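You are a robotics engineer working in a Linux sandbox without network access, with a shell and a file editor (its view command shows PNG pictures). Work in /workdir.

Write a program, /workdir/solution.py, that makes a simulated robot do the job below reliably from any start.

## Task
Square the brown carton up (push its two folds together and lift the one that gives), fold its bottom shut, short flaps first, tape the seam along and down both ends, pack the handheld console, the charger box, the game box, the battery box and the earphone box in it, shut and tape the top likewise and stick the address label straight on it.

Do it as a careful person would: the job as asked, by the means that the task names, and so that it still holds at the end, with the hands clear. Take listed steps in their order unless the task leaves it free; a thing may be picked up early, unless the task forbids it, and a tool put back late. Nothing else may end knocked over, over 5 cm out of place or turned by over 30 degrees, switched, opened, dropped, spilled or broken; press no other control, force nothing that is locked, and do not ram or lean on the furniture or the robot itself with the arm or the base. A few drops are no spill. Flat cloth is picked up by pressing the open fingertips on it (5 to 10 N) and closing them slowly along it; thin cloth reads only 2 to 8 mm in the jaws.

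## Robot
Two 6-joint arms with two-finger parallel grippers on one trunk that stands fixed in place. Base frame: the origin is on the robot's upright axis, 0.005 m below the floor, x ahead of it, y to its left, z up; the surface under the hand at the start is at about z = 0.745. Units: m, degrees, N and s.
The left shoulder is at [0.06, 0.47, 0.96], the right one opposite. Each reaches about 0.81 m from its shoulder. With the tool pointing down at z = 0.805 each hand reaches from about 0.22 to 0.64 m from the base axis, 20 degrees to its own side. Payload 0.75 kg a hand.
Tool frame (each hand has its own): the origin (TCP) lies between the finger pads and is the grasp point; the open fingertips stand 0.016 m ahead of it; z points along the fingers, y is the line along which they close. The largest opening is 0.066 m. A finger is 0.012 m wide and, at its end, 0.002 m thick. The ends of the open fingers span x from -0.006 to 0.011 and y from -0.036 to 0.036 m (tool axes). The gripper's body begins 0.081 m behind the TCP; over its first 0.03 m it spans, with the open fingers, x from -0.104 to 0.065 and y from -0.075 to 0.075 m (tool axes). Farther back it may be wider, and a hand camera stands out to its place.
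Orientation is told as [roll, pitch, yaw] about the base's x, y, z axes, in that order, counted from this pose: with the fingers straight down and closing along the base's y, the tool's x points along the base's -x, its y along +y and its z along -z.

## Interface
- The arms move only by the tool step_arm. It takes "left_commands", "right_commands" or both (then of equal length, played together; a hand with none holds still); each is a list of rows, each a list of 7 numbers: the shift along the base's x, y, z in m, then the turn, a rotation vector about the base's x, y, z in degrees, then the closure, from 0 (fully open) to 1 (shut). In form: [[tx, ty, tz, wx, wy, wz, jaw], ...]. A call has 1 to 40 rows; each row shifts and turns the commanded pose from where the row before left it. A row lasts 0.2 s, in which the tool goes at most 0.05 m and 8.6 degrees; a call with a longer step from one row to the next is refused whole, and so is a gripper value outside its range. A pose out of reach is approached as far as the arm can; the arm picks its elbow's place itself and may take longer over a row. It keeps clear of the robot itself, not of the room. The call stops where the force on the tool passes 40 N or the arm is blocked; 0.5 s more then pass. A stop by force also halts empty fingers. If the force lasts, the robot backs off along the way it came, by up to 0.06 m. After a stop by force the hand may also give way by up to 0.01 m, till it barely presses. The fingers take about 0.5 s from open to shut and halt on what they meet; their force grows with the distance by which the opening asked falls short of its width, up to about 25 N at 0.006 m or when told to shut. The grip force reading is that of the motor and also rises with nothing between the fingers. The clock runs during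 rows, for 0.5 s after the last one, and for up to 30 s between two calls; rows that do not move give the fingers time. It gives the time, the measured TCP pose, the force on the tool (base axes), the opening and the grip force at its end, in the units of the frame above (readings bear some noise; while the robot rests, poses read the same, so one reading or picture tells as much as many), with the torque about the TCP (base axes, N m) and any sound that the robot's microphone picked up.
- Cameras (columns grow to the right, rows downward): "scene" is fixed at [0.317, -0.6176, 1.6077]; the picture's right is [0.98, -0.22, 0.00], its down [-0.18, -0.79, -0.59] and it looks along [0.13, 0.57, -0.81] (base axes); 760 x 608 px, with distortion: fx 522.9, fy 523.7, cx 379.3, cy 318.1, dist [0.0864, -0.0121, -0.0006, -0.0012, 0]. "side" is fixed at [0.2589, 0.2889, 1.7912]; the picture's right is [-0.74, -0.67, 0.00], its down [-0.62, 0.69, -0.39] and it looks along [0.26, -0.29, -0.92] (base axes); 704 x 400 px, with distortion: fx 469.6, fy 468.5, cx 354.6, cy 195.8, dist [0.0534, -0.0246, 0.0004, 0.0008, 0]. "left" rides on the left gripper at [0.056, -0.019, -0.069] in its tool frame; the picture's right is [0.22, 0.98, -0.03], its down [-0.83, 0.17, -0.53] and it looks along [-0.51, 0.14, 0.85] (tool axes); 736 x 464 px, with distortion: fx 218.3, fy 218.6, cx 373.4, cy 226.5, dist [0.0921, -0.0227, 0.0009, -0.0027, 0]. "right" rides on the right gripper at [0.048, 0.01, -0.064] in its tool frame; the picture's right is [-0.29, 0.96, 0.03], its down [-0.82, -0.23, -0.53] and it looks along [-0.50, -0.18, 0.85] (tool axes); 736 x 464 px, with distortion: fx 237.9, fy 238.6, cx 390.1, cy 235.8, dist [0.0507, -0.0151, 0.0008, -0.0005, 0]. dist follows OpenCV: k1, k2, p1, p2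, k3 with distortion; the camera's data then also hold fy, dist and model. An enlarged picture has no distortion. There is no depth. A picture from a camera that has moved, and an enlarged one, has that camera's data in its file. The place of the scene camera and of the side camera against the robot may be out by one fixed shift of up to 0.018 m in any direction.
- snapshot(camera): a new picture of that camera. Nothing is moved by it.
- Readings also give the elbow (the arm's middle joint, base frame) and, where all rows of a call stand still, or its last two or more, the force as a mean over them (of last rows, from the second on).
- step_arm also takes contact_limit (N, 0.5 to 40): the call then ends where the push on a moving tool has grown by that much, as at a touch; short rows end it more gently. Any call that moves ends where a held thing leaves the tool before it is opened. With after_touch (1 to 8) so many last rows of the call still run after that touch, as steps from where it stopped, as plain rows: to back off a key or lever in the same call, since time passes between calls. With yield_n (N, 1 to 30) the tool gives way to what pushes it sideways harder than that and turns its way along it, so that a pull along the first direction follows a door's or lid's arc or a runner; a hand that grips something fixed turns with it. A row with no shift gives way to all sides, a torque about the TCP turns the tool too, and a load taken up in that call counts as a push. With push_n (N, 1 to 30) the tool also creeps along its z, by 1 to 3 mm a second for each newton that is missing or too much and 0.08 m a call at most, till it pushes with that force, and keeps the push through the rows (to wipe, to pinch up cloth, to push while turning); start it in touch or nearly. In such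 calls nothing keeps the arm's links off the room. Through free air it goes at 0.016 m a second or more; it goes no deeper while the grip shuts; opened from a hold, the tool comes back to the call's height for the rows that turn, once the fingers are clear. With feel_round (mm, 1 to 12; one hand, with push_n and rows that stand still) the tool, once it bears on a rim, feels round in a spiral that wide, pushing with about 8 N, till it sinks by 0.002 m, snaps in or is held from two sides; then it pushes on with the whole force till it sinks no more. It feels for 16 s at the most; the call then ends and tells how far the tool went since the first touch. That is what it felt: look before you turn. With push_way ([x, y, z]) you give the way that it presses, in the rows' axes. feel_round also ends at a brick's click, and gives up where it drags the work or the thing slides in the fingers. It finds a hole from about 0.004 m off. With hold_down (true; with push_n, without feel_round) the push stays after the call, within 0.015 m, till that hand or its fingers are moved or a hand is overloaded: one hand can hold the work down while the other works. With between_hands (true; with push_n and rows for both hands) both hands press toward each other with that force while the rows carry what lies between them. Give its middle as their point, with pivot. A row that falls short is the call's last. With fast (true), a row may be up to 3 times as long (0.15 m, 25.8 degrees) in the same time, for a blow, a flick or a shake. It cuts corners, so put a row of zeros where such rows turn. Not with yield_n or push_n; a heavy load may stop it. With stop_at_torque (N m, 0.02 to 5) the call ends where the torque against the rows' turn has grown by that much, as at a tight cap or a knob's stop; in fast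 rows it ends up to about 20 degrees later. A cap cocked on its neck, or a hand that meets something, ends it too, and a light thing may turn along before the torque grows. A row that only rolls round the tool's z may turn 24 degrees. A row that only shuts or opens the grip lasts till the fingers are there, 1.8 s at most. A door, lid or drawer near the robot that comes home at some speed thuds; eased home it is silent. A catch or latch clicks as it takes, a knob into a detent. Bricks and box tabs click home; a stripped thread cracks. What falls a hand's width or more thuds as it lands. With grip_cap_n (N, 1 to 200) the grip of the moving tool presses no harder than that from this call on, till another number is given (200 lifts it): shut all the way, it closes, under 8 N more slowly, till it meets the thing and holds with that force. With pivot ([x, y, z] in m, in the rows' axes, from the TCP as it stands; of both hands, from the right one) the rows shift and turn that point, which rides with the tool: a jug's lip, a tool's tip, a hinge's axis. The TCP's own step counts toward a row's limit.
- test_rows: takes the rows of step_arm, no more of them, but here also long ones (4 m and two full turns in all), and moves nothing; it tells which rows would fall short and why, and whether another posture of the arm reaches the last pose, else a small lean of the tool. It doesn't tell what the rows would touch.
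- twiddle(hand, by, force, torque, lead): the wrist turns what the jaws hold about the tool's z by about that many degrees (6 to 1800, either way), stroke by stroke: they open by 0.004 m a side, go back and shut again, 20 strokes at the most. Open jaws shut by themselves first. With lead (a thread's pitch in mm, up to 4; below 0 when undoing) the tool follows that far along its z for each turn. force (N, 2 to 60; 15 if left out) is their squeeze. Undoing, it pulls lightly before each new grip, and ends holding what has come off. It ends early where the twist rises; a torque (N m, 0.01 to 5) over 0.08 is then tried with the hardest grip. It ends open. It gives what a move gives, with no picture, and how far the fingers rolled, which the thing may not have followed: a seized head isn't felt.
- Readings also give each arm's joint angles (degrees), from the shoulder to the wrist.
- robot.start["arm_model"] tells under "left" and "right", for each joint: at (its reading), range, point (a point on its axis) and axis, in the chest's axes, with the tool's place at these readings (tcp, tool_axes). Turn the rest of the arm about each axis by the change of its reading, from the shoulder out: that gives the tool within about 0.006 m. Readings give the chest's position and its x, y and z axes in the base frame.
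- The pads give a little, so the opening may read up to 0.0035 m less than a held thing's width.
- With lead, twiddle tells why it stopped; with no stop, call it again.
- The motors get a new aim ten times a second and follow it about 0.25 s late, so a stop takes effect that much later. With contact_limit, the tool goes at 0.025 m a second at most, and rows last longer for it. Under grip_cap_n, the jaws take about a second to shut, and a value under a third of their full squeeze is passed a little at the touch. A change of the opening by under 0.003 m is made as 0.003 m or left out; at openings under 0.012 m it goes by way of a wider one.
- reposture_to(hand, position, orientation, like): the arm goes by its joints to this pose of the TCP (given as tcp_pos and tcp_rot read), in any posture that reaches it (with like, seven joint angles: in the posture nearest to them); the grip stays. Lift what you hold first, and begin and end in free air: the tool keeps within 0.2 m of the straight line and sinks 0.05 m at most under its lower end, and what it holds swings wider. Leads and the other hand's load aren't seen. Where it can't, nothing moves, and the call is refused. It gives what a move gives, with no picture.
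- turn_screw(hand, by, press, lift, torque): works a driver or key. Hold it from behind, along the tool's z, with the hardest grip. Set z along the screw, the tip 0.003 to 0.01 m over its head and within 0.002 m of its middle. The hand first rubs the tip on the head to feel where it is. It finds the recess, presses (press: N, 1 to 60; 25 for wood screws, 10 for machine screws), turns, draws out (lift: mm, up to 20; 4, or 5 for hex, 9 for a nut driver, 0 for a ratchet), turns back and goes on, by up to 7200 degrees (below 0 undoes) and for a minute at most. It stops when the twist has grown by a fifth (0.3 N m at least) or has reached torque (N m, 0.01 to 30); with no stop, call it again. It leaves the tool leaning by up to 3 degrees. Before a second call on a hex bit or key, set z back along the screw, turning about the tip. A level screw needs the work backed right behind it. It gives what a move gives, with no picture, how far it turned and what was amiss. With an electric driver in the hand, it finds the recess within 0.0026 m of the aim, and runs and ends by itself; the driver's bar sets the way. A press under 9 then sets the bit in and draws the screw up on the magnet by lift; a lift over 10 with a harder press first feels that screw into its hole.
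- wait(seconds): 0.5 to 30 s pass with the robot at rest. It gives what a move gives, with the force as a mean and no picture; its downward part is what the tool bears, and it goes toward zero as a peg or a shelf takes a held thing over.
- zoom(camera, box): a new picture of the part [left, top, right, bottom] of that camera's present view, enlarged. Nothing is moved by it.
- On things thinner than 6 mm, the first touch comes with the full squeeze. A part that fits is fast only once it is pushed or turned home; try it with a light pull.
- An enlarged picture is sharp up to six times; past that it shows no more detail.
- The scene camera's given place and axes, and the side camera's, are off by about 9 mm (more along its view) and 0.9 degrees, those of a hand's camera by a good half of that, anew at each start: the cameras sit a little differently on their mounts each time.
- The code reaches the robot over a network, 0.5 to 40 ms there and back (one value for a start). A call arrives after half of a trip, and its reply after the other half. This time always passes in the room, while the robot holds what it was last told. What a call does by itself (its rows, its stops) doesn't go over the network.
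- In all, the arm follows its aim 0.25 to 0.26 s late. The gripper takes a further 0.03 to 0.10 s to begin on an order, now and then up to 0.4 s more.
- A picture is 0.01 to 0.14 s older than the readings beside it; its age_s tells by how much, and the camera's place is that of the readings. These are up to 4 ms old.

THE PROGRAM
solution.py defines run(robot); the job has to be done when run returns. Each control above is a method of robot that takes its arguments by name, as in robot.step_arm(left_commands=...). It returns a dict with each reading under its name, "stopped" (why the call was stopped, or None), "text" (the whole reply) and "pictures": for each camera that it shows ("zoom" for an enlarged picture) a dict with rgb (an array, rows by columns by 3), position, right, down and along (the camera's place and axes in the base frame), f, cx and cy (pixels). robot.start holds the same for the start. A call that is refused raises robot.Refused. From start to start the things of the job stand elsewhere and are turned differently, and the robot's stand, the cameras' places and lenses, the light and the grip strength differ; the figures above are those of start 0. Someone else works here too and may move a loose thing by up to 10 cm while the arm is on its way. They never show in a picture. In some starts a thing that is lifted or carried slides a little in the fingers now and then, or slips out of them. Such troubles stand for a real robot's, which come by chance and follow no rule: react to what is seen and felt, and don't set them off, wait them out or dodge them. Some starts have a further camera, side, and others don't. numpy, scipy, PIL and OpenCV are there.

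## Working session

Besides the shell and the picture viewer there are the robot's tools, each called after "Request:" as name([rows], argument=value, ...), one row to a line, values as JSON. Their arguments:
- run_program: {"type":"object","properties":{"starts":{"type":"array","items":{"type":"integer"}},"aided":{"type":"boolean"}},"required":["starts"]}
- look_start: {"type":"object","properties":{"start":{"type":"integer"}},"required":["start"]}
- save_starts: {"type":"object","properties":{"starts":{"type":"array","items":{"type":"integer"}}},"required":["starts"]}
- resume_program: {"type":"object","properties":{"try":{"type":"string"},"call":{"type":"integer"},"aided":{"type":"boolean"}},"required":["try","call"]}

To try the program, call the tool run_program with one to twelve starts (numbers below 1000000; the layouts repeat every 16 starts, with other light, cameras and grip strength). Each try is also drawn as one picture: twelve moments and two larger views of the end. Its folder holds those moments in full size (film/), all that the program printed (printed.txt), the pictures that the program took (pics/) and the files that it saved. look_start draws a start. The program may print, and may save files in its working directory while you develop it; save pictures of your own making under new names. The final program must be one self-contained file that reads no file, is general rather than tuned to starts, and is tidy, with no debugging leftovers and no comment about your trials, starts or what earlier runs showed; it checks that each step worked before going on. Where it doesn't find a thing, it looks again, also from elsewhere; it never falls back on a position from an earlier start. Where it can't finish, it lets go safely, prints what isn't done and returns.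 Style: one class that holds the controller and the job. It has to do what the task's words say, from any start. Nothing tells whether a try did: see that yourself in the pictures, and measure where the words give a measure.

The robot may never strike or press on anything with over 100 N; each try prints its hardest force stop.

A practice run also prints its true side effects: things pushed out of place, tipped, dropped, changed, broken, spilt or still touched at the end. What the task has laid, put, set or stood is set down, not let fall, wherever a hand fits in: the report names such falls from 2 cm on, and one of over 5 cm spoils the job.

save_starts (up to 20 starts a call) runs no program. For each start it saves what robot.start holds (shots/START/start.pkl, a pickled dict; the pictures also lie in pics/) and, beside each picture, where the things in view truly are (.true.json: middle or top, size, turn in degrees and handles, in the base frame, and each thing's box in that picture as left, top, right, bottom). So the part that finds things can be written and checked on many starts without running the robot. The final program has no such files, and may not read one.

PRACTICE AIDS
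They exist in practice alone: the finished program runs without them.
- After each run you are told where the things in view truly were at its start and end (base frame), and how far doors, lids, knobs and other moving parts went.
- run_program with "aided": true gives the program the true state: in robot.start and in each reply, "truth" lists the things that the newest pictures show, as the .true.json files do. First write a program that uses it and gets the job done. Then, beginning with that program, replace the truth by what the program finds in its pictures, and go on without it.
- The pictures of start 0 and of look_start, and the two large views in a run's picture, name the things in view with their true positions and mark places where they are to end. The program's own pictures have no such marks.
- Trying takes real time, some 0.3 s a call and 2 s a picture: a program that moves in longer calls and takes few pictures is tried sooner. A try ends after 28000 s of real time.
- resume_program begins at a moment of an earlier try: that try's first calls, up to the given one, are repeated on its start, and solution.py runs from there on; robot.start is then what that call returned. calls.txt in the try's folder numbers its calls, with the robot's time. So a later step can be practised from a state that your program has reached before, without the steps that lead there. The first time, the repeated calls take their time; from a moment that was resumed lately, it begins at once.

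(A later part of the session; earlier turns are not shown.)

```bash
cd /workdir && sed -n 330,470p src/d_job.py
```

```text
            room += [middle[0] - 0.06 * abs(b[0]) - 0.215, outside(self.carton, (0.25, 0.32), body).min()]
            room += [outside(other, other[3:], fingers).min() + 0.01 for other in self.items.values() if other is not self.items[name]]
            grasps.append((min(room) + a[0] / 1000, tool(-Z, b)))
        return max(grasps, key=lambda grasp: grasp[0])

    def handy_spot(self, name):
        """The nearest spot at which an item can be grasped, and whether other items are in its way there."""
        item = self.items[name]
        if self.grasp_of(name, item)[0] > 0:
            return item[:3], False
        spots = [item[:3] + far * level(way)[0] for far in np.arange(0.02, 0.25, 0.02) for way in range(0, 360, 20)]
        spots = [spot for spot in spots if self.grasp_of(name, spot)[0] > 0.012]
        for spot in spots:
            swept = np.vstack([outline(at, item[3:]) for at in np.linspace(spot, item[:3], 8, endpoint=False)])
            if np.linalg.norm(spot - item[:3]) < np.linalg.norm(spots[0] - item[:3]) + 0.03 and all(
                    outside(other, other[3:], swept).min() > 0 for other in self.items.values() if other is not item):
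                return spot, False
        return (spots[0] if spots else None), True

    def drag(self, name, spot):
        """Slides an item to a spot under the left fingertips."""
        item = self.items[name]

        def pressing(at, height, force=0):
            top = self.on_table(at, item[5] + item[6] + height)[0]
            reach = (top - SHOULDER["left"]) * [1, 1, 0]
            return Aim(top, facing(unit(reach), np.interp(np.linalg.norm(reach), (0.45, 0.67), (0, 38))), 0.75, -force * Z)

        self.fly(pressing(item, 0.06))
        self.move([pressing(item, 0.003), pressing(item, 0.003, 5), pressing(spot, 0.003, 5), pressing(spot, 0.003), pressing(spot, 0.05)], speed=0.05)
        item[:3] = spot

    def pick(self, name):
        """Takes an item up in the left hand."""
        def over(height, jaw=0.0):
            item = self.items[name]
            return Aim(self.on_table(item, item[6] + max(0.005, item[5] - 0.016) + height)[0], self.grasp_of(name, item)[1], jaw)

        self.fly(over(0.065))
        self.items[name], score = self.fit_item(self.look(over(0).place, 0.1, ["left"]), name, self.items[name][:3], (0.015, 0.015, 15))
        if score < 0.2:
            raise RuntimeError(f"the {name} is no longer where it was")
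        self.fly(over(0.035), speed=0.08)
        self.move(over(0), speed=0.04)
        self.squeeze = 14
        self.grip("left", 1, 1.2)
        self.load["left"] = 1
        self.move(over(0.065, 1), speed=0.08)

    def stow(self, name, floor):
        """Sets the held item down in its berth, so far above the table. In an end berth the hand leans, to clear the short flap."""
        along, aside = ITEMS[name][2]
        middle, e, across = self.on_table(self.carton, max(0.005, self.items[name][5] - 0.016))

        def over(along, height, tilt, share=1.0):
            return Aim(middle + along * e + share * aside * across + height * Z, tool(lean(-Z, e, tilt), -e))

        tilt = 24 * np.sign(along)
        way_in = [over(-0.03, 0.21, 15, 0), over(-0.01, 0.15, 0, 0.3), over(0.95 * along, 0.105, tilt, 0.6), over(along, floor + 0.04, tilt)]
        self.fly([Aim(middle - 0.25 * e + 0.21 * Z), way_in[0]])
        self.move(way_in[1:], speed=0.08)
        self.move(over(along, floor + abs(tilt) / 1600, tilt), speed=0.04)
        self.load["left"] = 0
        self.grip("left", max(0.0, 1 - (self.width("left") + 0.011) / 0.066))
        self.move(way_in[::-1])

    def pack(self):
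        floors = {berth: 0.005 for _, _, berth in ITEMS.values()}
        while len(self.packed) < len(ITEMS):
            self.see_items()
            spots = {name: self.handy_spot(name) for name in self.items}
            name = min(spots, key=lambda name: spots[name][1])
            if np.any(spots[name][0] != self.items[name][:3]):
                self.drag(name, spots[name][0])
                continue
            self.pick(name)
            self.stow(name, floors[ITEMS[name][2]])
            floors[ITEMS[name][2]] += self.items[name][5]
            self.packed.append(name)
        self.squeeze = 200
        self.see_carton()

    # ------------------------------------------------------------------ label

    def at_label(self, spot, height, pitch, back=0.0, jaw=None):
        """The aim at which the right hand, from the right, pinches the near corner of a label that lies level at a spot."""
        middle, a, b = self.on_table(spot, height)
        way = lean(b, a, np.interp(self.label[0], (0.29, 0.37), (2, 12)))
        return Aim(middle - 0.049 * a - 0.023 * b - back * lean(way, -Z, 10), tool(lean(way, -Z, pitch), Z), jaw)

    def take_label(self):
        self.see_label()
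        pitch = np.interp(self.label[0], (0.29, 0.37), (42, 30))
        self.fly(right=[self.at_label(self.label, height, pitch, 0.04, 0.65) for height in (0.16, 0.083)])
        self.move(right=self.at_label(self.label, 0.083, pitch), speed=0.04)
        self.grip("right", 1)
        self.move(right=self.at_label(self.label, 0.14, pitch), speed=0.025)
        self.move(right=self.at_label(self.label, 0.26, 30))

    def stick_label(self):
        """Lays the label along the seam, holds it with the left hand while the right lets go, and presses it down all over."""
        self.take_label()
        middle, e, across = self.on_table(self.carton, self.rim + 0.005)
        spot, middle = self.carton[:3] - 0.029 * across, middle - 0.027 * across
        self.fly(right=[self.at_label((0.5, -0.28, -10), 0.26, 25), self.at_label(spot, 0.24, 6), self.at_label(spot, 0.18, 6)], speed=0.12)
        self.see_label_in_hand(spot)
        self.fly(Aim(middle + 0.04 * e + 0.06 * Z, facing(e, 30), 0.3))
        self.move(right=self.at_label(spot, 0.12, 3), speed=0.03)
        self.move([Aim(middle + 0.04 * e), Aim(push=-6 * Z)], speed=0.04)
        self.grip("right", 0.85)
        self.move(right=self.at_label(spot, 0.122, 6, 0.04), speed=0.02)
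        self.fly(right=[self.at_label(spot, 0.14, 20, 0.06), self.at_label(spot + [0, -0.15, 0], 0.22, 45, 0.06)])
        for jaw, first in ((0.2, 0.048), (0.7, -0.048)):
            for along in np.linspace(first, -first, 7):
                self.move([self.shifted("left", 0.012 * Z), Aim(middle + along * e + 0.012 * Z, jaw=jaw), Aim(middle + along * e), Aim(push=-8 * Z)], speed=0.06)
        self.move(self.shifted("left", 0.06 * Z))
        self.see_carton(0, 0)

    # ------------------------------------------------------------------ the whole job

    def steps(self):
        def shutting(end):
            yield f"fold the {end}'s short flaps", lambda: self.achieve(self.fold_short_flaps, partial(self.see_carton, short=90), lambda: min(self.carton[4:6]) > 70, "a short flap stays up")
            yield f"turn the {end}'s seam toward the gun", partial(self.bring_to, ASLANT)
            yield f"fold the {end}'s long flaps", lambda: self.achieve(self.fold_long_flaps, partial(self.see_carton, long=110), lambda: min(self.carton[6:]) > 25, "a long flap stays up")
            yield f"tape the {end}", self.tape

        yield "survey", self.survey
        yield "find the things", self.find_things
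        yield "open the carton", lambda: self.achieve(self.open_sleeve, self.see_sleeve, lambda: self.sleeve[3] > 20, "the carton stays flat")
        yield "square it up", lambda: self.achieve(self.square_sleeve, self.see_sleeve, lambda: self.sleeve[3] > 78, "the walls spring back")
        yield "stand it up", self.stand_up
        yield from shutting("bottom")
        yield "bring it back", partial(self.bring_to, ABREAST)
        yield "turn it over", self.turn_over
        yield "spread the top flaps", lambda: self.achieve(self.splay_long_flaps, partial(self.see_carton, long=70), lambda: max(self.carton[6:]) < -45, "a long flap stays up")
        yield "pack the items", self.pack
        yield from shutting("top")
        yield "stick the label on", self.stick_label
```

```bash
cd /workdir && cat src/a2_sight.py src/c_see.py
```

```text
def facing_view(view, at, half):
    """The view as a lens without distortion would give it that looks straight at a place, with a pixel to each mm there."""
    axes = tool(at - view.place, view.axes[:, 1])
    rgb, seen = resample(view, grid(at, *axes.T[:2], half, half, 0.001))
    return View(view.camera, view.place, axes, (1000 * np.linalg.norm(at - view.place),) * 2, (1000 * half,) * 2, [0] * 4, rgb * seen[..., None])


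def edge_fields(view):
    """For each of the blurs, how clearly an edge runs through each pixel, as a complex number at twice the edge's angle."""
    logs = np.log(cv2.GaussianBlur(view.rgb.astype(np.float32), None, 1) + 15)
    logs += 1.5 * (logs - logs.mean(2, keepdims=True))
    slope = cv2.Sobel(logs, -1, 0, 1) - 1j * cv2.Sobel(logs, -1, 1, 0)
    field = (slope ** 2).mean(2) / ((np.abs(slope) ** 2).mean(2) + FAINT ** 2)
    field *= cv2.erode(view.rgb.any(2).astype(np.uint8), np.ones((11, 11)), borderValue=0)
    field = np.dstack([field.real, field.imag])
    fields = {blur: np.hypot(blur, 1.5) / 1.5 * (cv2.GaussianBlur(field, None, blur) - cv2.blur(field, (6 * blur + 13,) * 2)) for blur in BLURS}
    return {blur: np.pad(field[1:-1, 1:-1] @ np.complex64([1, 1j]), 1) for blur, field in fields.items()}


def unhidden(view, plates, points):
    """Which points no plate (a parallelogram, by its corners) hides from a view."""
    sides = np.stack([plates[:, 1] - plates[:, 0], plates[:, 3] - plates[:, 0], view.place - plates[:, 0]], 1)
    near = points + 0.004 * unit(view.place - points)
    local = np.einsum("...pi,pij->...pj", near[..., None, :] - plates[:, 0], np.linalg.pinv(sides))
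    return ~((local[..., 2] < 0) & (np.abs(local[..., :2] / (1 - local[..., 2:]) - 0.5) < 0.49).all(-1)).any(-1)


def edges_of(plates):
    return np.stack([plates, np.roll(plates, -1, -2)], -2).reshape(len(plates), -1, 2, 3)


def fit(views, shape, guess, spread):
    """The parameters of a shape under which its edges best match those in the views, and how well they do (0 to 1).

    The shape turns rows of parameters into line segments and the plates that hide them."""
    rng, guess, spread = np.random.default_rng(0), np.array(guess, float), np.array(spread, float)
    lines = shape(np.vstack([guess, guess + np.diag(spread) / 100]))[0]
    lever = 100 * np.abs(lines[1:] - lines[0]).max((1, 2, 3))
    middle, lengths = lines[0].mean((0, 1)), np.linalg.norm(lines[0, :, 1] - lines[0, :, 0], axis=1)
    views = [facing_view(view, middle, round(np.linalg.norm(lines[0] - middle, axis=2).max() + spread[0] + 0.02, 2)) for view in views]
    fields = [edge_fields(view) for view in views]
    counts = np.ceil(200 * lengths / lengths.sum()).astype(int)
    line, share = np.repeat(np.arange(len(counts)), counts), np.float32(np.concatenate([(np.arange(n) + rng.uniform(0.2, 0.8)) / n for n in counts]))

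    def scores(tries, blur):
        lines, plates = shape(tries)
        points = lines[0, line, 0] + share[:, None] * (lines[0, line, 1] - lines[0, line, 0])
        total, weight = 0, 0
        for view, field in zip(views, fields):
            shown = unhidden(view, plates[0], points)
            local = np.float32((lines - view.place) @ view.axes)
            ends = (local[..., 0] + 1j * local[..., 1]) * np.float32(view.focal[0]) / np.maximum(local[..., 2], 0.01)
            run = ends[..., 1] - ends[..., 0]
            pixels = ends[:, line[shown], 0] + share[shown] * run[:, line[shown]]
            row, column = (np.clip(part + np.float32(view.centre[0] + 0.5), 0, len(view.rgb) - 1).astype(np.int32) for part in (pixels.imag, pixels.real))
            total += (field[blur][row, column] * ((run.conj() / (np.abs(run) + 1e-3)) ** 2)[:, line[shown]]).real.sum(1)
            weight += view.rgb[row[0], column[0]].any(1).sum()
        return total / max(weight, 1)

    best, count = guess[None], int(np.clip(np.prod(lever[:3] / 0.007), 1000, 16000))
    tries = guess + spread * rng.uniform(-1, 1, (count, len(guess))) * np.minimum(rng.uniform(0, 6, (count, 1)), 1)
    for blur, step, keep in ROUNDS:
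        tries = np.vstack([best, np.clip(tries, guess - spread, guess + spread)])
        score = scores(tries, blur)
        order = np.argsort(-score)
        cells = np.round((tries[order] - guess)[:, :3] / np.maximum(spread[:3], 1e-9) * lever[:3] / (step / 1000))
        best = tries[order[np.sort(np.unique(cells, axis=0, return_index=True)[1])[:keep]]]
        noise = rng.standard_t(1.5, (400, len(guess))) * (rng.random((400, len(guess))) < 3 / (len(guess) + 1))
        tries = best[np.arange(400) % len(best)] + noise * spread * np.minimum(step / 1000 / np.maximum(lever, 1e-9), 0.5)
    return best[0], score.max()


def placed(rows, points, height=0.0):
    """Points in a thing's own axes (one set for each row, or one for all) at the spots with which the rows begin."""
    axes = np.stack([*level(rows[:, 2]), np.tile(Z, (len(rows), 1))], 1)
    flat = np.reshape(points, (len(points), -1, 3)) @ axes + (rows[:, :3] * [1, 1, 0] + np.multiply.outer(height, Z))[:, None]
    return flat.reshape(len(rows), *np.shape(points)[1:])


def swept(start, end, by):
    """The plates that segments sweep."""
    return np.stack(np.broadcast_arrays(start, end, end + by, start + by), -2)


def block(low, high):
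    """The top and the sides of an upright block."""
    ring = np.array([[low[0], low[1], low[2]], [high[0], low[1], low[2]], [high[0], high[1], low[2]], [low[0], high[1], low[2]]], float)
    rise = (high[2] - low[2]) * Z
    return np.vstack([[ring + rise], swept(ring, np.roll(ring, -1, 0), rise)])


def circle(middle, radius, count=18):
    ring = middle + radius * level(np.linspace(0, 360, count + 1))[0]
    return np.stack([ring[:-1], ring[1:]], 1)


def sleeve_shape(rows):
    """The carton as it lies on one wall: x, y, heading, the angle of the side walls, and the table's height."""
    rise = 0.152 * lean(X, Z, np.maximum(rows[:, 3], 2))[:, None] + 0.002 * Z
    start = 0.111 * np.outer([-1, 1, 1, -1], X) + rise * np.array([[0], [0], [1], [1]]) + np.outer([3, 3, 3, 7], Z) / 1000
    end = np.roll(start, -1, 1)
    inset = 0.004 * unit(end - start)
    walls = placed(rows, swept(start - DEEP / 2 * Y, end - DEEP / 2 * Y, DEEP * Y), rows[:, 4])
    plates = placed(rows, swept(start + inset - 0.126 * Y, end - inset - 0.126 * Y, 0.252 * Y), rows[:, 4])
    slots = np.stack([plates[:, 3, ::3], plates[:, 3, ::3] * 0.7 + plates[:, 3, ::-3] * 0.3], 2)
    return np.hstack([edges_of(plates), edges_of(walls)[:, 8::2], slots, slots]), plates


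def carton_shape(rows, table, rim):
    """The standing carton: x, y, heading, shear, and the angles of the near, far, left and right flap."""
    along, across = np.tile(X, (len(rows), 1)), level(rows[:, 3])[1]
    ring = np.stack([a * (LONG / 2 + 0.001) * along + b * (SHORT / 2 + 0.002) * across for a, b in ((-1, -1), (-1, 1), (1, 1), (1, -1))], 1) + rim * Z
    start, end = ring[:, [0, 2, 1, 3]], ring[:, [1, 3, 2, 0]]
    hinge = unit(end - start)
    flaps = swept(start + 0.004 * hinge, end - 0.004 * hinge, FLAP * lean(Z, np.cross(hinge, Z), np.clip(rows[:, 4:], -90, 90)))
    flaps[:, :2] -= 0.003 * Z
    plates = placed(rows, np.hstack([swept(start, end, -rim * Z), flaps]), table)
    return edges_of(plates), plates


def item_shape(rows, size, table):
    """An item: x, y, heading, its size as a share of the usual one, and the height of its foot."""
    plates = placed(rows, np.multiply.outer(rows[:, 3], block((-0.5, -0.5, 0), (0.5, 0.5, 1)) * size), table + rows[:, 4])
    return edges_of(plates), plates


def gun_body():
    """The gun's lines and plates in its own axes."""
    handle, hub = block((-0.153, -0.027, -0.015), (-0.024, -0.007, 0.015)), block(ROLL - 0.046, ROLL + [0.046, 0.046, 0.02])[:1]
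    roll, roller = circle(ROLL + 0.024 * Z, 0.054), circle(ROLLER + 0.026 * Z, 0.012, 10)
    tape = swept(np.array([[0.085, 0.0335, -0.024]]), np.array([0.131, -0.056, -0.024]), 0.048 * Z)
    lines = [edges_of(np.vstack([handle[:1], handle[:1] - 0.03 * Z, tape])[None])[0], roll, roll - 0.048 * Z, circle(ROLL + 0.024 * Z, 0.0375), roller, roller]
    return np.vstack(lines), np.vstack([handle, tape, hub, hub - 0.04 * Z, swept(roll[:, 0], roll[:, 1], -0.048 * Z)])


def feeder_body():
    """The lines and plates of the feeder with its label, in the label's axes."""
    label = block((-LABEL[0] / 2, -LABEL[1] / 2, 0), (LABEL[0] / 2, LABEL[1] / 2, 0))[:1]
    feeder = block((-0.026, -0.058, -0.075), (0.084, 0.058, -0.003))
    return edges_of(np.vstack([label, label, label, feeder[:1]])[None])[0], np.vstack([label, feeder])


def rigid_shape(body, rows):
    """A rigid body that lies level: x, y, heading and height."""
    return [placed(rows, part[None], rows[:, 3]) for part in body]


def without_fingers(view, arm, width):
    """A hand camera's view with its own fingers blacked out."""
    rgb, back = view.rgb.copy(), np.linspace(0, 0.09, 30)[:, None]
    for side in (-1, 1):
        finger = np.vstack([(x * (0.006 + 0.33 * back) * X + side * (width / 2 + y) * Y - back * Z) for x in (-1, 1) for y in (0.08 * back - 0.001, 0.003 + 0.6 * back)])
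        finger = arm.place + finger @ arm.axes.T
        cv2.fillConvexPoly(rgb, cv2.convexHull(np.int32(project(view, finger[(finger - view.place) @ view.axes[:, 2] > 0.01]))), 0)
    return view._replace(rgb=rgb)


def hue_match(rgb, hue):
    """How strongly each pixel has a hue."""
    hues, saturation, value = cv2.split(cv2.cvtColor(np.float32(rgb / 255), cv2.COLOR_RGB2HSV))
    return np.exp(-(wrap(hues - hue) / 20) ** 2) * saturation ** 3 * np.clip(value * 10 - 1, 0, 1)


def patches(views, hue, middle, half, count):
    """The places (x, y) of the strongest patches of a hue in a level rectangle."""
    points = grid(middle, X, Y, *half, 0.003)
    strength = sum(hue_match(rgb, hue) * seen for rgb, seen in (resample(view, points) for view in views))
    strength = cv2.GaussianBlur(strength, None, 6) - cv2.GaussianBlur(strength, None, 16)
    peaks = (strength == cv2.dilate(strength, np.ones((25, 25)))) & (strength >= 0.4 * strength.max())
    return points[peaks][np.argsort(-strength[peaks])[:count], :2]


def held_shape(rows, place, axes):
    """The gun in the air: its shift and turn, in its own axes, from a pose."""
    turned = (axes @ turn(rows[:, 3:])).transpose(0, 2, 1)[:, None]
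    return [(place + rows[:, :3] @ axes.T)[:, None, None] + part @ turned for part in gun_body()]

    def vantage(self, hand, eye, at):
        """The aim at which the hand's camera looks from one place at another."""
        _, picture, (place, axes) = self.first[hand]
        way = unit(at - eye)
        turned = tool(way, np.cross(Z, way)) @ tool(picture["along"] @ axes, Y).T
        return Aim(eye - turned @ ((picture["position"] - place) @ axes), turned, 0, 0)

    def survey(self):
        """Learns where the hands and the cameras truly are."""
        self.fly(*[Aim(np.array([0.33, 0.35 * SIDE[hand], 1.05]), DOWN) for hand in HANDS])
        shots = []
        for posture in SURVEY:
            self.fly(*[Aim(*forward(hand, MIRROR[hand] * posture)[:2]) for hand in HANDS])
            shots += [self.shoot(hand) for hand in HANDS]
        self.fly(*[Aim(np.array([0.25, 0.55 * SIDE[hand], 1.05]), DOWN) for hand in HANDS])
        for camera in self.fixed:
            shots.append(self.shoot(camera))
            shots += [self.shoot(camera, np.array(at), 0.2) for at in ((0.8, 0.04, 0.87), (0.5, 0.42, 0.75), (0.42, -0.32, 0.78), (0.45, 0.03, 0.75))]
        self.adjust(shots)

    def look(self, at, half, hands):
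        """Views of a place from some hands and from the fixed cameras."""
        return ([without_fingers(self.view(*self.shoot(hand)), self.pose(hand), self.width(hand)) for hand in hands]
                + [self.view(*self.shoot(camera, at, half)) for camera in self.fixed])

    def looks(self, at, half, eyes, glance=False):
        """Ever new sets of views of a place, each with how much more widely to search. A glance, from where the hands are, may come first."""
        if glance:
            yield self.look(at, half, eyes), 0
        for step, wider in ((0 * Z, 0), (0.08 * X, 0.04), (0.08 * Z, 0.12)):
            self.fly(**{hand: self.vantage(hand, eye + step, at) for hand, eye in eyes.items()})
            yield self.look(at, half + wider, eyes), wider

    def find(self, what, shape, guess, spread, sure, eyes, glance=False):
        """The parameters of a shape that fits fresh views with a sure score."""
        lines = shape(np.array([guess], float))[0].reshape(-1, 3)
        at = (lines.min(0) + lines.max(0)) / 2
        for views, wider in self.looks(at, max(0.16, np.linalg.norm(lines - at, axis=1).max()), eyes, glance):
            found, score = fit(views, shape, guess, np.r_[spread[:3] + wider * np.array([1, 1, 200]), spread[3:]])
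            if score > sure:
                return found
        raise RuntimeError(f"{what} is not to be seen")

    def see_sleeve(self, glance=False):
        self.sleeve = self.find("the carton", sleeve_shape, [*self.sleeve, self.table], (0.12, 0.16, 35, 60, 0.003), 0.12, BOTH_EYES, glance)[:4]
        self.sleeve[3] = max(self.sleeve[3], 2)

    def see_carton(self, short=10, long=10):
        """Finds the standing carton, whose short and long flaps may be so many degrees from where they are expected."""
        shape = partial(carton_shape, table=self.table, rim=self.rim)
        self.carton = self.find("the carton", shape, self.carton, (0.11, 0.11, 25, 12, short, short, long, long), 0.14, BOTH_EYES)
        self.carton[4:] = np.clip(self.carton[4:], -90, 90)

    def see_gun(self, glance=False):
        shape = partial(rigid_shape, gun_body())
        self.gun = self.find("the tape gun", shape, self.gun, (0.14, 0.14, 35, 0.012), 0.22, RIGHT_EYE, glance)

    def see_label(self, glance=False):
        shape = partial(rigid_shape, feeder_body())
        self.label = self.find("the label", shape, self.label, (0.14, 0.14, 35, 0.015), 0.3, RIGHT_EYE, glance)

    def fit_item(self, views, name, spot, spread):
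        """An item's spot, size and foot height near a spot, and the fit's score."""
        size = np.array(ITEMS[name][0])
        found, score = fit(views, partial(item_shape, size=size, table=self.table), [*spot, 1, 0.005], [*spread, 0.1, 0.006])
        return np.r_[found[:3], found[3] * size, found[4]], score

    def see_items(self):
        """Finds the items that are still to be packed."""
        self.items, at = {}, np.array([0.52, 0.42, self.table + 0.025])
        for views, wider in self.looks(at, 0.25, LEFT_EYE):
            for name, (size, hue, _) in ITEMS.items():
                if name not in self.packed:
                    spots, reach = patches(views, hue, at, (0.33, 0.3 + 4 * wider), 3), 0.025 + size[0] / 8
                    item, score = max((self.fit_item(views, name, (*spot, 0), (reach, reach, 90)) for spot in spots), key=lambda found: found[1])
                    if score > 0.25:
                        self.items[name] = item
            if len(self.items) + len(self.packed) == len(ITEMS):
                return
        if not self.items:
            raise RuntimeError("no item is to be seen")

    def find_things(self):
        """Finds the label, the gun and the table's height, the items, the two boards and the flat carton."""
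        self.see_label()
        self.gun[3] = self.label[3] - 0.046
        self.see_gun()
        self.table = (self.label[3] + self.gun[3]) / 2 - 0.06
        self.see_items()
        top = block((*np.divide(BOARD, -2), 0), (*np.divide(BOARD, 2), 0.008))[:1]
        shape = partial(rigid_shape, (edges_of(top[None])[0], top))
        self.boards = [self.find("a board", shape, [*np.mean([thing[:2] for thing in things], 0), 0, self.table], (0.09, 0.09, 90, 0.002), 0.2, eye, True)
                       for things, eye in (((self.gun, self.label), RIGHT_EYE), (self.items.values(), LEFT_EYE))]
        self.see_sleeve()
```

```bash
cd /workdir && cat dev/harness.py tools/dry2.py tools/build.sh tools/res.sh tools/brief.sh tools/sub.py
```

```text
# ======================= development harness (not part of the final program)
import sys, pickle, time, builtins, traceback, os
np.set_printoptions(precision=3, suppress=True, linewidth=220)
_LOG = open('log.txt', 'w')
def print(*a, **k): builtins.print(*a, **k, file=_LOG, flush=True)
def r(v, k=1, n=0): return np.round(np.asarray(v, float) * k, n).astype(int if n == 0 else float).tolist()
SHORTN = lambda n: n[13:].replace(' bottom flap', 'B').replace(' top flap', 'T').replace(' wall', 'W')

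class Dev(Job):
    verbose = False
    def __init__(s, robot, resume=None):
        if resume:
            s.__dict__.update(pickle.load(open('/workdir/runs/%s.pkl' % resume, 'rb'))); s.robot = robot; s.now = robot.start; s.T = {}; s.__dict__.setdefault('squeeze', 200)
        else:
            s.n = 0; s.T = {}; s.ever = {}; s.stage = 'start'; s.nl = 0; s.note(robot.start); Job.__init__(s, robot)
    def save(s, tag):
        pickle.dump({k: v for k, v in s.__dict__.items() if k not in ('robot', 'now', 'verbose', 'chunk')}, open(tag + '.pkl', 'wb'))
        print('== %s call %d t %.0f cpu %.0f' % (tag, s.n, s.now['time'], time.process_time()))
    def note(s, reply):
        for t in reply.get('truth') or []: s.T[t['name']] = s.ever[t['name']] = t
    def call(s, control, **kw):
        if control in ('step_arm',): s.T = {}
        k = len(s.sounds); reply = Job.call(s, control, **kw); s.n += 1; s.note(reply)
        extra = [l for l in reply['text'].split('\n') if not l.startswith(('time', 'left_', 'right_', 'chest', 'left joints', 'right joints', 'stops so', 'heard'))]
        if extra and control in ('step_arm', 'wait') and not DRY: print('  !!', s.n, reply.get('stopped'), extra)
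        if set(s.sounds[k:]) - {'rip'}: print('  heard', s.n, s.sounds[k:])
        if s.verbose and control == 'step_arm': s.show([h for h in HANDS if h + '_commands' in kw])
        return reply
    chunk = 0
    def play(s, paths, *a, **k):
        if not s.chunk or DRY: return Job.play(s, paths, *a, **k)
        for i in range(0, max(map(len, paths.values())), s.chunk):
            Job.play(s, {h: p[i:i + s.chunk] or p[-1:] for h, p in paths.items()}, *a, **k)
    def show(s, hands=HANDS):
        o = []
        for h in hands:
            a, g = s.pose(h), forward(h, s.goal[h])
            o += [h[0], r(a.place, 1e3), 'err', r(a.place - g.place, 1e3), 'F', r(s.force(h)), 'w%.1f/%d' % (1e3 * s.width(h), s.now[h + '_finger_force']), 'q3', r(s.goal[h][2])]
        print('  ', s.n, *o, s.state())
    def state(s):
        o = ' '.join(sorted('%s=%d' % (SHORTN(n), t['now']) for n, t in s.T.items() if 'now' in t and abs(t['now']) > .9))
        c = s.T.get('brown carton')
        return o + (' C%s %d/%d' % (r(c['centre'], 1e3), c['yaw'], c['tilt']) if c else '')
    def adjust(s, shots):
        c = Job.adjust(s, shots); print('adjust', *c.values())
        pickle.dump([(c, dict(p, rgb=cv2.imencode('.png', p['rgb'])[1]), g) for c, p, g in shots], open('shots.pkl', 'wb')); return c
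    def look(s, at, half, *a, **k):
        if DRY: return []
        views = Job.look(s, at, half, *a, **k); s.keep(views, at=at, half=half); return views
    def keep(s, views, **k):
        s.nl += 1
        if DRY: return
        state = {n: getattr(s, n) for n in ('table', 'sleeve', 'carton', 'rim', 'gun', 'held', 'label', 'subject') if hasattr(s, n)}
        pickle.dump(dict(k, views=[tuple(v._replace(rgb=cv2.imencode('.png', v.rgb)[1])) for v in views], truth=dict(s.T), ever=dict(s.ever), q={h: s.joints(h) for h in HANDS},
                         width={h: s.width(h) for h in HANDS}, stage=s.stage, state=state), open('look_%03d_%s.pkl' % (s.nl, s.stage), 'wb'))
    def peek(s, at=None, half=.2, cameras=('scene',)):
        for c in cameras: s.shoot(c, *(() if c in HANDS else (s.on_table(s.carton, s.rim)[0] if at is None else at, half)))
    # ---- truth
    def true_sleeve(s):
        c = s.T.get('brown carton'); w = [180 - t['now'] if 'back' in n else t['now'] for n, t in s.T.items() if n.endswith(' wall')]
        if not w: return None
        if c: return np.array([*c['centre'][:2], c['yaw'], w[0]])
        for n, k in (('left', -.11), ('right', .11), ('back', 0)):
            t = s.T.get('brown carton %s wall' % n)
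            if t:
                yaw = wrap(heading(t['axis']), 180) - 90; u = level(yaw)[0]
                return np.array([*(t['centre'] - u * (k + (.15 if n == 'back' else .075) * np.cos(np.radians(w[0]))))[:2], yaw, w[0]])
    def true_carton(s):
        part = 'bottom' if s.rim > .14 else 'top'; F = {n: s.T.get('brown carton %s %s flap' % (n, part)) for n in ('left', 'right', 'back', 'front')}
        out = s.carton.copy(); g = s.on_table(out)[0]; ys = {0: [], 90: []}; cs = []
        for n, t in F.items():
            if t: k = 90 * (n in ('left', 'right')); ys[k].append(out[2] + wrap(heading(t['axis']) - k - out[2], 180))
        if not (ys[0] or ys[90]): return None
        out[2] = np.mean(ys[0] or ys[90]); out[3] = np.mean(ys[90] or ys[0]) - out[2]; e, l = level(out[2])[0], level(out[2] + out[3])[1]
        for n, t in F.items():
            if t:
                short = n in ('left', 'right'); w = e if short else l; sg = np.sign((t['pivot'] - g) @ w)
                cs.append(t['pivot'] - sg * w * (LONG if short else SHORT) / 2); out[(4 + (sg > 0)) if short else (6 + (sg < 0))] = t['now']
        out[:2] = np.mean(cs, 0)[:2]; return out

_fit = fit; SCORES = []
def fit(views, shape, guess, spread):
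    if DRY: return np.array(guess, float), 1
    o = _fit(views, shape, guess, spread); SCORES.append(round(float(o[1]), 2)); return o
def scores():
    o = SCORES[:]; SCORES.clear(); return o

class Aided(Dev):
    """truth is used for the log only (and for dry runs)"""
    def survey(s):
        if not DRY: Job.survey(s)
    def spot(s, n, dy=0):
        t = s.T.get(n) or DRY and s.ever.get(n); return np.array([*t['centre'][:2], t['yaw'] + dy, t['centre'][2]]) if t else None
    def tell(s, what, got, true, k):
        print('  %s %s' % (what, r(got, k)), '' if true is None else 'err %s' % r(got - true, k), scores(), '#%d' % s.nl)
    def find(s, what, *a, **k):
        s.subject = what; return Job.find(s, what, *a, **k)
    def find_things(s):
        if DRY:
            s.label = s.spot('address label', 90); a, b = level(s.label[2]); s.gun = s.label + np.r_[.059 * a + .118 * b, 0]
            if s.true_sleeve() is not None: s.sleeve = s.true_sleeve()
        Job.find_things(s)
        if DRY: s.boards = [s.label + np.r_[.065 * a + .058 * b, 0] - [0, 0, 90, 0]] + [s.spot(n) for n in s.ever if n == 'black job board']
        t = s.ever.get('address label'); print('  boards', r(s.boards, K4), 'table', r(s.table, 1e3, 1), t and r(t['centre'][2] - .083, 1e3, 1))
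    def roomiest(s):
        o = Job.roomiest(s); print('  room', r(o, K4[:3])); return o
    def withdraw(s):
        print('  MISHAP', s.n, sys.exc_info()[1]); s.show(); s.peek(at=(s.pose('left').place + s.pose('right').place) / 2, half=.3, cameras=s.fixed); Job.withdraw(s)
    def see_label_in_hand(s, spot):
        s.subject = 'hanging'; s.look(s.on_table(spot, .16)[0], .12, HANDS)
    def see_sleeve(s, *a, **k):
        Job.see_sleeve(s, *a, **k); s.tell('sleeve t%.1f' % (1e3 * s.table), s.sleeve, s.true_sleeve(), K8[:4])
    def see_carton(s, *a, **k):
        Job.see_carton(s, *a, **k); s.tell('carton', s.carton, None if DRY else s.true_carton(), K8)
    def see_gun(s, *a, **k):
        Job.see_gun(s, *a, **k); s.tell('gun', s.gun, s.spot('red tape gun'), K4)
    def see_label(s, *a, **k):
        Job.see_label(s, *a, **k); s.tell('label', s.label, s.spot('address label', 90), K4)
    def item_error(s, n, it):
        t = s.spot(n); return None if t is None else r([*(it - t[[0, 1, 2, 3, 3, 3, 3]])[:2], wrap(it[2] - t[2], 90 if 'ear' in n else 180), s.table + it[6] + it[5] / 2 - t[3]], K4)
    def see_items(s):
        s.subject = 'items'
        if DRY:
            next(s.looks(np.array([.52, .42, .76]), .2, LEFT_EYE)); T = lambda t: np.array([*t['centre'][:2], t['yaw'], *t['size'], .008])
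            s.items = {n: s.items.get(n, T(s.ever[n])) for n in ITEMS if n not in s.packed}; return
        Job.see_items(s); print('  items', *['%s%s' % (n[:3], s.item_error(n, it)) for n, it in s.items.items()], scores(), '#%d' % s.nl)
    def fit_item(s, views, name, spot, spread):
        o = Job.fit_item(s, views, name, spot, spread)
        if spread[2] < 90: print('  item', name, r(o[0], [1e3, 1e3, 1, 1e3, 1e3, 1e3, 1e3]), s.item_error(name, o[0]), scores())
        return o
    def drag(s, name, spot):
        print('  drag', name, s.items[name][:3], spot); Job.drag(s, name, spot)
    def true_held(s):
        g = s.T.get('red tape gun')
        if not g or DRY: return None
        p, R = s.pose('right')[:2]; G = (g['centre'] - p) @ R; H = (g['handles'][0] - p) @ R; A = s.held[1]
        return G, Rotation.align_vectors([H - G], [A @ [-.094, -.0172, 0]])[0].as_matrix() @ A
    def see_gun_in_hand(s):
        s.subject = 'held'; old = s.held; Job.see_gun_in_hand(s); D = lambda t, u: t and (r((t[0] - u[0]) @ u[1], 1e3), r(turn_of(t[1] @ u[1].T) @ u[1], 1, 1))
        print('  held', D(s.held, old), 'true-seen', D(s.true_held(), s.held), scores())
    def state(s):
        o = Dev.state(s)
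        if 'label' in s.stage: t = s.T.get('address label'); return t and '%s %s %s %s' % (t['centre'], t['yaw'], t['tilt'], t['foot_top_z'])
        if s.load['right'] > 3 and s.true_held():
            G, A = s.true_held(); p, R = s.pose('right')[:2]; c = s.true_carton(); m, e, l = s.on_table(s.carton if c is None else c, s.rim)
            o = 'roller %s slip %s box %s' % (r(np.array([e, l, Z]) @ (p + R @ (G + A @ ROLLER) - m), 1e3), r(turn_of(A @ s.held[1].T) @ s.held[1]), None if c is None else r(c * [1e3, 1e3, 1, 1, 1, 1, 1, 1]))
        return o

def drive(s, stages, first=None, last=None, verbose=()):
    names = [n for n, _ in stages]
    try:
        for n, f in stages[names.index(first) if first else 0: names.index(last) + 1 if last else None]:
            s.stage = n; s.verbose = n in verbose and not DRY; s.save(n); f()
        s.save('end')
    except Exception: print('\n'.join(l[:200] for l in traceback.format_exc().split('\n')[3:] if l[:3] != '   ')); s.show()

def chain(s):
    return list(zip('survey table open square stand short1 slide1 long1 tape1 slide2 flip splay pack short2 slide3 long2 tape2 label'.split(), [f for _, f in s.steps()]))
K4 = np.array([1e3, 1e3, 1, 1e3]); K8 = np.array([1e3, 1e3, 1, 1, 1, 1, 1, 1])
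DRY = bool(os.environ.get('DRY')); QUICK = False
"""kinematic dry run of solution.py (new structure): dry2.py start ; prints per stage the tightest figures"""
import sys,os,glob,runpy,pickle,json,numpy as np
os.environ['DRY']='1'; os.chdir('/workdir/tmp'); G={'__name__':'sol'}; exec(compile(open('/workdir/solution.py').read(),'/workdir/solution.py','exec'),G); globals().update({k:v for k,v in G.items() if k not in('print','__name__')})
st=pickle.load(open(f'/workdir/shots/{sys.argv[1]}/start.pkl','rb'))
T={t['name']:t for f in glob.glob(f'/workdir/shots/{sys.argv[1]}/pics/*.true.json') for t in json.load(open(f))['things']}
box=lambda x,y,z:[[a,b,-c] for a in np.linspace(*x,3) for b in np.linspace(*y,5) for c in z]
BODY=np.array(box((-.02,.02),(-.076,.076),(.095,.115))+box((.045,.065),(-.02,.02),(.09,.11))+box((-.113,-.06),(-.025,.025),(.11,.155))+box((-.03,.03),(-.03,.03),(.15,.2,.25)))
S={}; J=[]
class R:
    class Refused(Exception): pass
    t=0; start=dict(st,truth=list(T.values()))
    def out(s):
        o=dict(st,truth=list(T.values()),time=s.t,pictures=dict(st['pictures'],zoom=st['pictures']['scene']))
        for h in HANDS:
            if J:
                j=J[0]; a=forward(h,j.goal[h]-j.offset[h]); o[h+'_tcp_pos']=a.place-TIP*a.axes[:,2]; o[h+'_tcp_rot']=Rotation.from_matrix(a.axes@DOWN).as_euler('xyz',degrees=True); o[h+'_width']=getattr(j,'expect',0) or .066*(1-j.jaw[h])
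        return o
    def step_arm(s,**k): s.t+=.2*max(len(v) for v in k.values() if isinstance(v,list))+.5; return s.out()
    def __getattr__(s,n): return lambda **k:s.out()
play=Job.play
def fingers(w): return np.array([[x*(.005+.32*t),s*(w/2+y),-t] for t in np.linspace(0,.08,9) for x in(-1,1) for s in(-1,1) for y in(.09*t,.002+.4*t)])
def gap(P,Q):
    o,a,b=Q[:,0],Q[:,1]-Q[:,0],Q[:,3]-Q[:,0]; D=P[:,None]-o; c=lambda v:np.clip((D*v).sum(-1)/np.maximum((v*v).sum(-1),1e-9),0,1)[...,None]*v
    d=np.linalg.norm(D-c(a)-c(b),axis=-1); return d.min()
def things(j):
    o={}
    if j.table is None: return o
    o['C']=(sleeve_shape(np.r_[j.sleeve,j.table][None]) if j.carton is None else carton_shape(j.carton[None],j.table,j.rim))[1][0]
    o['F']=rigid_shape(feeder_body(),j.label[None])[1][0][1:]
    if not j.load['right']: o['G']=rigid_shape(gun_body(),j.gun[None])[1][0]
    I=[item_shape(np.r_[it[:3],1,it[6]][None],it[3:6],j.table)[1][0] for n,it in j.items.items() if n not in j.packed]
    if I and j.stage!='pack': o['I']=np.vstack(I)
    return o
def spy(j,paths,*a,**k):
    J[:]=[j]; d=S.setdefault(j.stage,{})
    def low(k,v):
        if k not in d or v<d[k][0]: d[k]=(round(float(v)),j.n+1)
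    O=things(j); flying=any(f.name=='fly' for f in traceback.extract_stack()); near={}
    for h,p in paths.items():
        qs=[j.goal[h]]+[s[0] for s in p]
        for i in range(len(p)):
            for f in (.33,.67,1):
                A=forward(h,qs[i]+f*(qs[i+1]-qs[i]))
                for part,pts in [('body',BODY)]+[('fing',fingers(.066*(1-p[i][1])))]*flying:
                    for n,Q in O.items(): k_=h[0]+part+n; near[k_]=min(near.get(k_,(1e9,)),(round(1e3*gap(A.place+pts@A.axes.T,Q)),round(100*(i+f)/len(p))))
    near={n:v for n,v in near.items() if v[0]<int(os.environ.get('GAP',12))}
    if near: d.setdefault('near',[]).append('%d%s:'%(j.n+1,'f'*flying)+','.join('%s%d@%d%%'%(n,*v) for n,v in near.items()))
    for i in range(max(map(len,paths.values()))):
        P={}
        for h in HANDS:
            q=paths[h][min(i,len(paths[h])-1)][0] if h in paths else j.goal[h]; A=forward(h,q); P[h]=A.place+BODY@A.axes.T
            low(h[0]+'q3',q[2]); low(h[0]+'q5',q[4]); low(h[0]+'lim',min((q-LOWEST)[[0,1,3,5]].min(),(HIGHEST-q).min())); low(h[0]+'z',1e3*(P[h][:,2]-np.where(P[h][:,0]<.205,.833,j.table or .74)).min())
        low('gap',1e3*np.linalg.norm(P['left'][:,None]-P['right'],axis=2).min())
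    if str(j.n+1) in sys.argv[2:]:
        for h,p in paths.items():
            for s in p[::max(1,len(p)//8)]+p[-1:]: print(j.n+1,h,s[0].round().astype(int),forward(h,s[0]).place.round(3),forward(h,s[0]).wrist.round(3))
    try: play(j,paths,*a,**k)
    except RuntimeError as e:
        print('!!',j.stage,j.n+1,e)
        for h,p in paths.items():
            if h in str(e): print(np.round([j.goal[h]]+[s[0] for s in p][::max(1,len(p)//8)]+[p[-1][0]]).astype(int).tolist())
            j.goal[h],j.jaw[h],j.push[h]=p[-1]
        j.call('wait')
Job.play=spy; Dev.save=lambda s,t:None
rb=R(); run(rb)
for k,d in S.items(): print(k,*d.pop('near',[]),' '.join('%s=%d@%d'%(n,*v) for n,v in d.items() if v[0]<{'q3':52,'q5':22,'lim':10,'z':50,'ap':70}[n[1:]]))
print('t',round(rb.t)); os.system('grep -A12 -E "Traceback|File" /workdir/tmp/log.txt')
#!/bin/bash
# build.sh 'python lines for run(robot)'  -> solution.py with harness
cd /workdir; cat src/a_head.py src/a2_sight.py src/b_core.py src/c_see.py src/d_job.py dev/harness.py > solution.py; echo "def run(robot):" >> solution.py; echo "$1" | sed 's/^/    /' >> solution.py
#!/bin/bash
# res.sh RUN STAGE [LAST] : build for resuming; prints call number
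cd /workdir; L=None; [ -n "$3" ] && L="'$3'"; tools/build.sh "s=Aided(robot,'$1/$2'); s.chunk=${CHUNK:-0}; ${PRE:-pass}; drive(s,chain(s),'$2',$L,[n for n,_ in chain(s)])"; grep "== $2 " runs/$1/log.txt
#!/bin/bash
# brief.sh N [tail lines] : mishaps, stage list and the log's end for the N newest runs
cd /workdir; for R in $(ls -d runs/* | sort | tail -$1); do echo "#### $R $(grep '^==' $R/log.txt | awk '{printf "%s:%s ",$2,$4}')"; grep -E "MISHAP|!!|heard|NOTE" $R/log.txt | sed 's/  */ /g' | cut -c1-${3:-170} | head -${4:-12}; echo ...; grep -Ev '^   [0-9]+ [lr] |File|MISHAP|!!|heard|^$' $R/log.txt | tail -${2:-3} | sed 's/  */ /g; s/, /,/g' | cut -c1-${3:-170}; done
def sub(f,*pairs):
    f='/workdir/'+f; s=open(f).read()
    for a,b in zip(pairs[::2],pairs[1::2]):
        assert s.count(a)==1,(s.count(a),a); s=s.replace(a,b)
    open(f,'w').write(s)
def method(f,text):
    """replace (or append) whole methods/functions given in text"""
    import re
    f='/workdir/'+f; s=open(f).read(); ind=re.search(r'^( *)def ',text,re.M).group(1)
    for part in re.split(r'^(?=%sdef )'%ind,text,flags=re.M):
        if not part.strip(): continue
        name=re.match(r' *def (\w+)',part).group(1); part=part.rstrip('\n')+'\n'
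        m=list(re.finditer(r'^%sdef %s\(.*\n(?:(?:\n)*%s .*\n)*'%(ind,name,ind),s,re.M))
        s=s[:m[-1].start()]+part+s[m[-1].end():] if m else s.rstrip('\n')+('\n\n' if ind else '\n\n\n')+part
    open(f,'w').write(s)
```

```bash
cd /workdir && tools/build.sh "s=Aided(robot); drive(s,chain(s),None,None,())" && for k in 12 3; do echo "## $k"; python3 tools/dry2.py $k 2>&1 | cut -c1-420; done
```

```text
## 12
!! tape1 56 the right hand cannot get to [ 0.49 -0.24  0.91]
[[40, 21, 129, -73, 11, -88], [39, 21, 128, -60, 11, -102], [38, 20, 126, -38, 13, -124], [38, 19, 124, -23, 16, -139], [37, 18, 122, -14, 20, -148], [34, 17, 118, -2, 28, -160], [31, 17, 112, 8, 39, -170], [26, 19, 104, 17, 51, -175], [22, 22, 97, 24, 60, -176], [18, 25, 91, 29, 68, -175], [15, 28, 87, 35, 74, -173], [12, 30, 83, 41, 78, -170], [10, 33, 80, 46, 81, -167], [10, 33, 80, 46, 81, -167]]
!! tape1 81 the right hand cannot get to [ 0.4  -0.24  0.77]
[[10, 31, 79, 46, 83, -165], [10, 32, 80, 46, 82, -165], [12, 30, 83, 40, 78, -170], [17, 26, 88, 32, 72, -174], [22, 21, 97, 24, 61, -176], [27, 18, 106, 15, 48, -174], [33, 17, 115, 4, 34, -166], [37, 17, 122, -14, 21, -149], [38, 18, 125, -28, 15, -134], [39, 20, 128, -57, 11, -105], [40, 21, 129, -69, 11, -92]]
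!! tape2 184 the right hand cannot get to [ 0.49 -0.24  0.91]
[[41, 22, 132, -114, 14, -46], [41, 21, 132, -107, 12, -53], [40, 19, 130, -81, 10, -80], [39, 18, 128, -51, 11, -110], [38, 17, 126, -29, 14, -132], [34, 15, 121, -3, 23, -158], [29, 16, 113, 12, 37, -172], [23, 19, 102, 24, 53, -176], [18, 23, 94, 32, 64, -174], [13, 26, 88, 40, 71, -170], [11, 29, 85, 45, 74, -167]]
!! tape2 209 the right hand cannot get to [ 0.4  -0.24  0.77]
[[11, 27, 84, 45, 77, -165], [11, 28, 84, 45, 76, -166], [13, 26, 88, 40, 71, -170], [18, 23, 93, 32, 65, -174], [23, 18, 102, 23, 54, -175], [28, 16, 111, 15, 41, -173], [33, 15, 119, 2, 28, -164], [37, 16, 125, -23, 16, -138], [38, 17, 128, -40, 12, -121], [39, 18, 129, -67, 10, -94], [40, 20, 131, -96, 11, -64], [41, 21, 132, -111, 13, -49]]
table rq3=27@1
open lz=46@14 rq3=51@14
square 19f:lfingC9@91% lz=0@19 gap=48@21
stand lq3=43@29 lq5=14@29 lz=-10@26
short1 37f:lfingC0@19%,rfingC0@21% 38:lbodyC0@65%,rbodyC0@65% 40:lbodyC0@19%,rbodyC0@19% gap=43@38
slide1 43:lbodyC0@37% rq5=15@43
long1 47:rbodyC9@85% 49:rbodyC9@4% gap=29@47
tape1 70f:lfingC0@2% lq3=47@84 rq5=11@83 rlim=-3@56 gap=41@69
slide2 rq5=15@87
flip 
splay 102:lbodyC0@93% 104:lbodyC0@4% gap=43@101
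pack 114:lbodyC0@100% 115:lbodyC0@8% 116:lbodyC1@3% 125:lbodyC1@100% 126:lbodyC1@8% 127:lbodyC5@3% 135:lbodyC11@100% 136:lbodyC0@67% 137:lbodyC1@8% 138:lbodyC0@4% 147:lbodyC1@87% 148:lbodyC4@8% 149:lbodyC2@3% 158:lbodyC10@100% 159:lbodyC10@8% lq3=44@160 lq5=21@154 llim=8@148 lz=11@142
short2 165f:lfingC0@20%,rfingC0@20% 166:lbodyC0@65%,rbodyC0@65% 168:lbodyC0@19%,rbodyC0@19% gap=43@166
slide3 170f:rbodyG9@95% 171:lbodyC0@67%,rbodyG0@55% lq5=14@171 rq5=15@170
long2 174f:lfingC9@87% 175:lbodyC1@81% 177:lbodyC0@50% rq5=20@174 gap=29@175
tape2 198f:lfingC0@2% rq5=10@184 rlim=-3@184 rz=19@212 gap=39@197
label lq3=50@243 rz=-6@227 gap=40@222
t 648
## 3
table 
open lz=46@14 rq3=51@14 gap=65@6
square 19f:lfingC9@91% lz=5@19 gap=48@21
stand lq3=41@29 lq5=14@29 lz=-5@26
short1 37f:lfingC0@19%,rfingC0@21% 38:lbodyC0@65%,rbodyC0@65% 40:lbodyC0@19%,rbodyC0@19% gap=43@38
slide1 43:lbodyC0@37% rq3=51@44 rq5=15@43
long1 47:rbodyC9@85% 49:rbodyC9@4% gap=29@47
tape1 80f:lfingC0@2% lq3=45@89 rlim=8@66 rz=46@94 gap=41@79
slide2 rq3=51@96 rq5=15@97
flip 
splay 112:lbodyC0@93% 114:lbodyC0@4% gap=43@111
pack 127:lbodyC0@100% 128:lbodyC0@8% 129:lbodyC1@3% 141:lbodyC1@100% 142:lbodyC1@8% 143:lbodyC5@3% 151:lbodyC11@100% 152:lbodyC0@67% 153:lbodyC1@8% 154:lbodyC0@4% 166:lbodyC1@87% 167:lbodyC4@8% 168:lbodyC2@3% 177:lbodyC10@100% 178:lbodyC10@8% lq3=43@176 llim=8@166
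short2 184f:lfingC0@20%,rfingC0@20% 185:lbodyC0@65%,rbodyC0@65% 187:lbodyC0@19%,rbodyC0@19% gap=43@185
slide3 190:lbodyC0@67%,rbodyG7@56% lq5=15@190 rq5=15@189
long2 193f:lfingC9@87% 194:lbodyC1@81% 196:lbodyC0@50% rq5=21@193 gap=29@194
tape2 201:rbodyF11@100% 202:rbodyF11@8% 217f:lfingC0@2% 229:rbodyF11@100% 230:rbodyF11@8% rq5=19@215 rz=6@230 gap=39@216
label lq3=49@262 rq5=21@246 rlim=7@245 rz=6@235 gap=37@242
t 709
```

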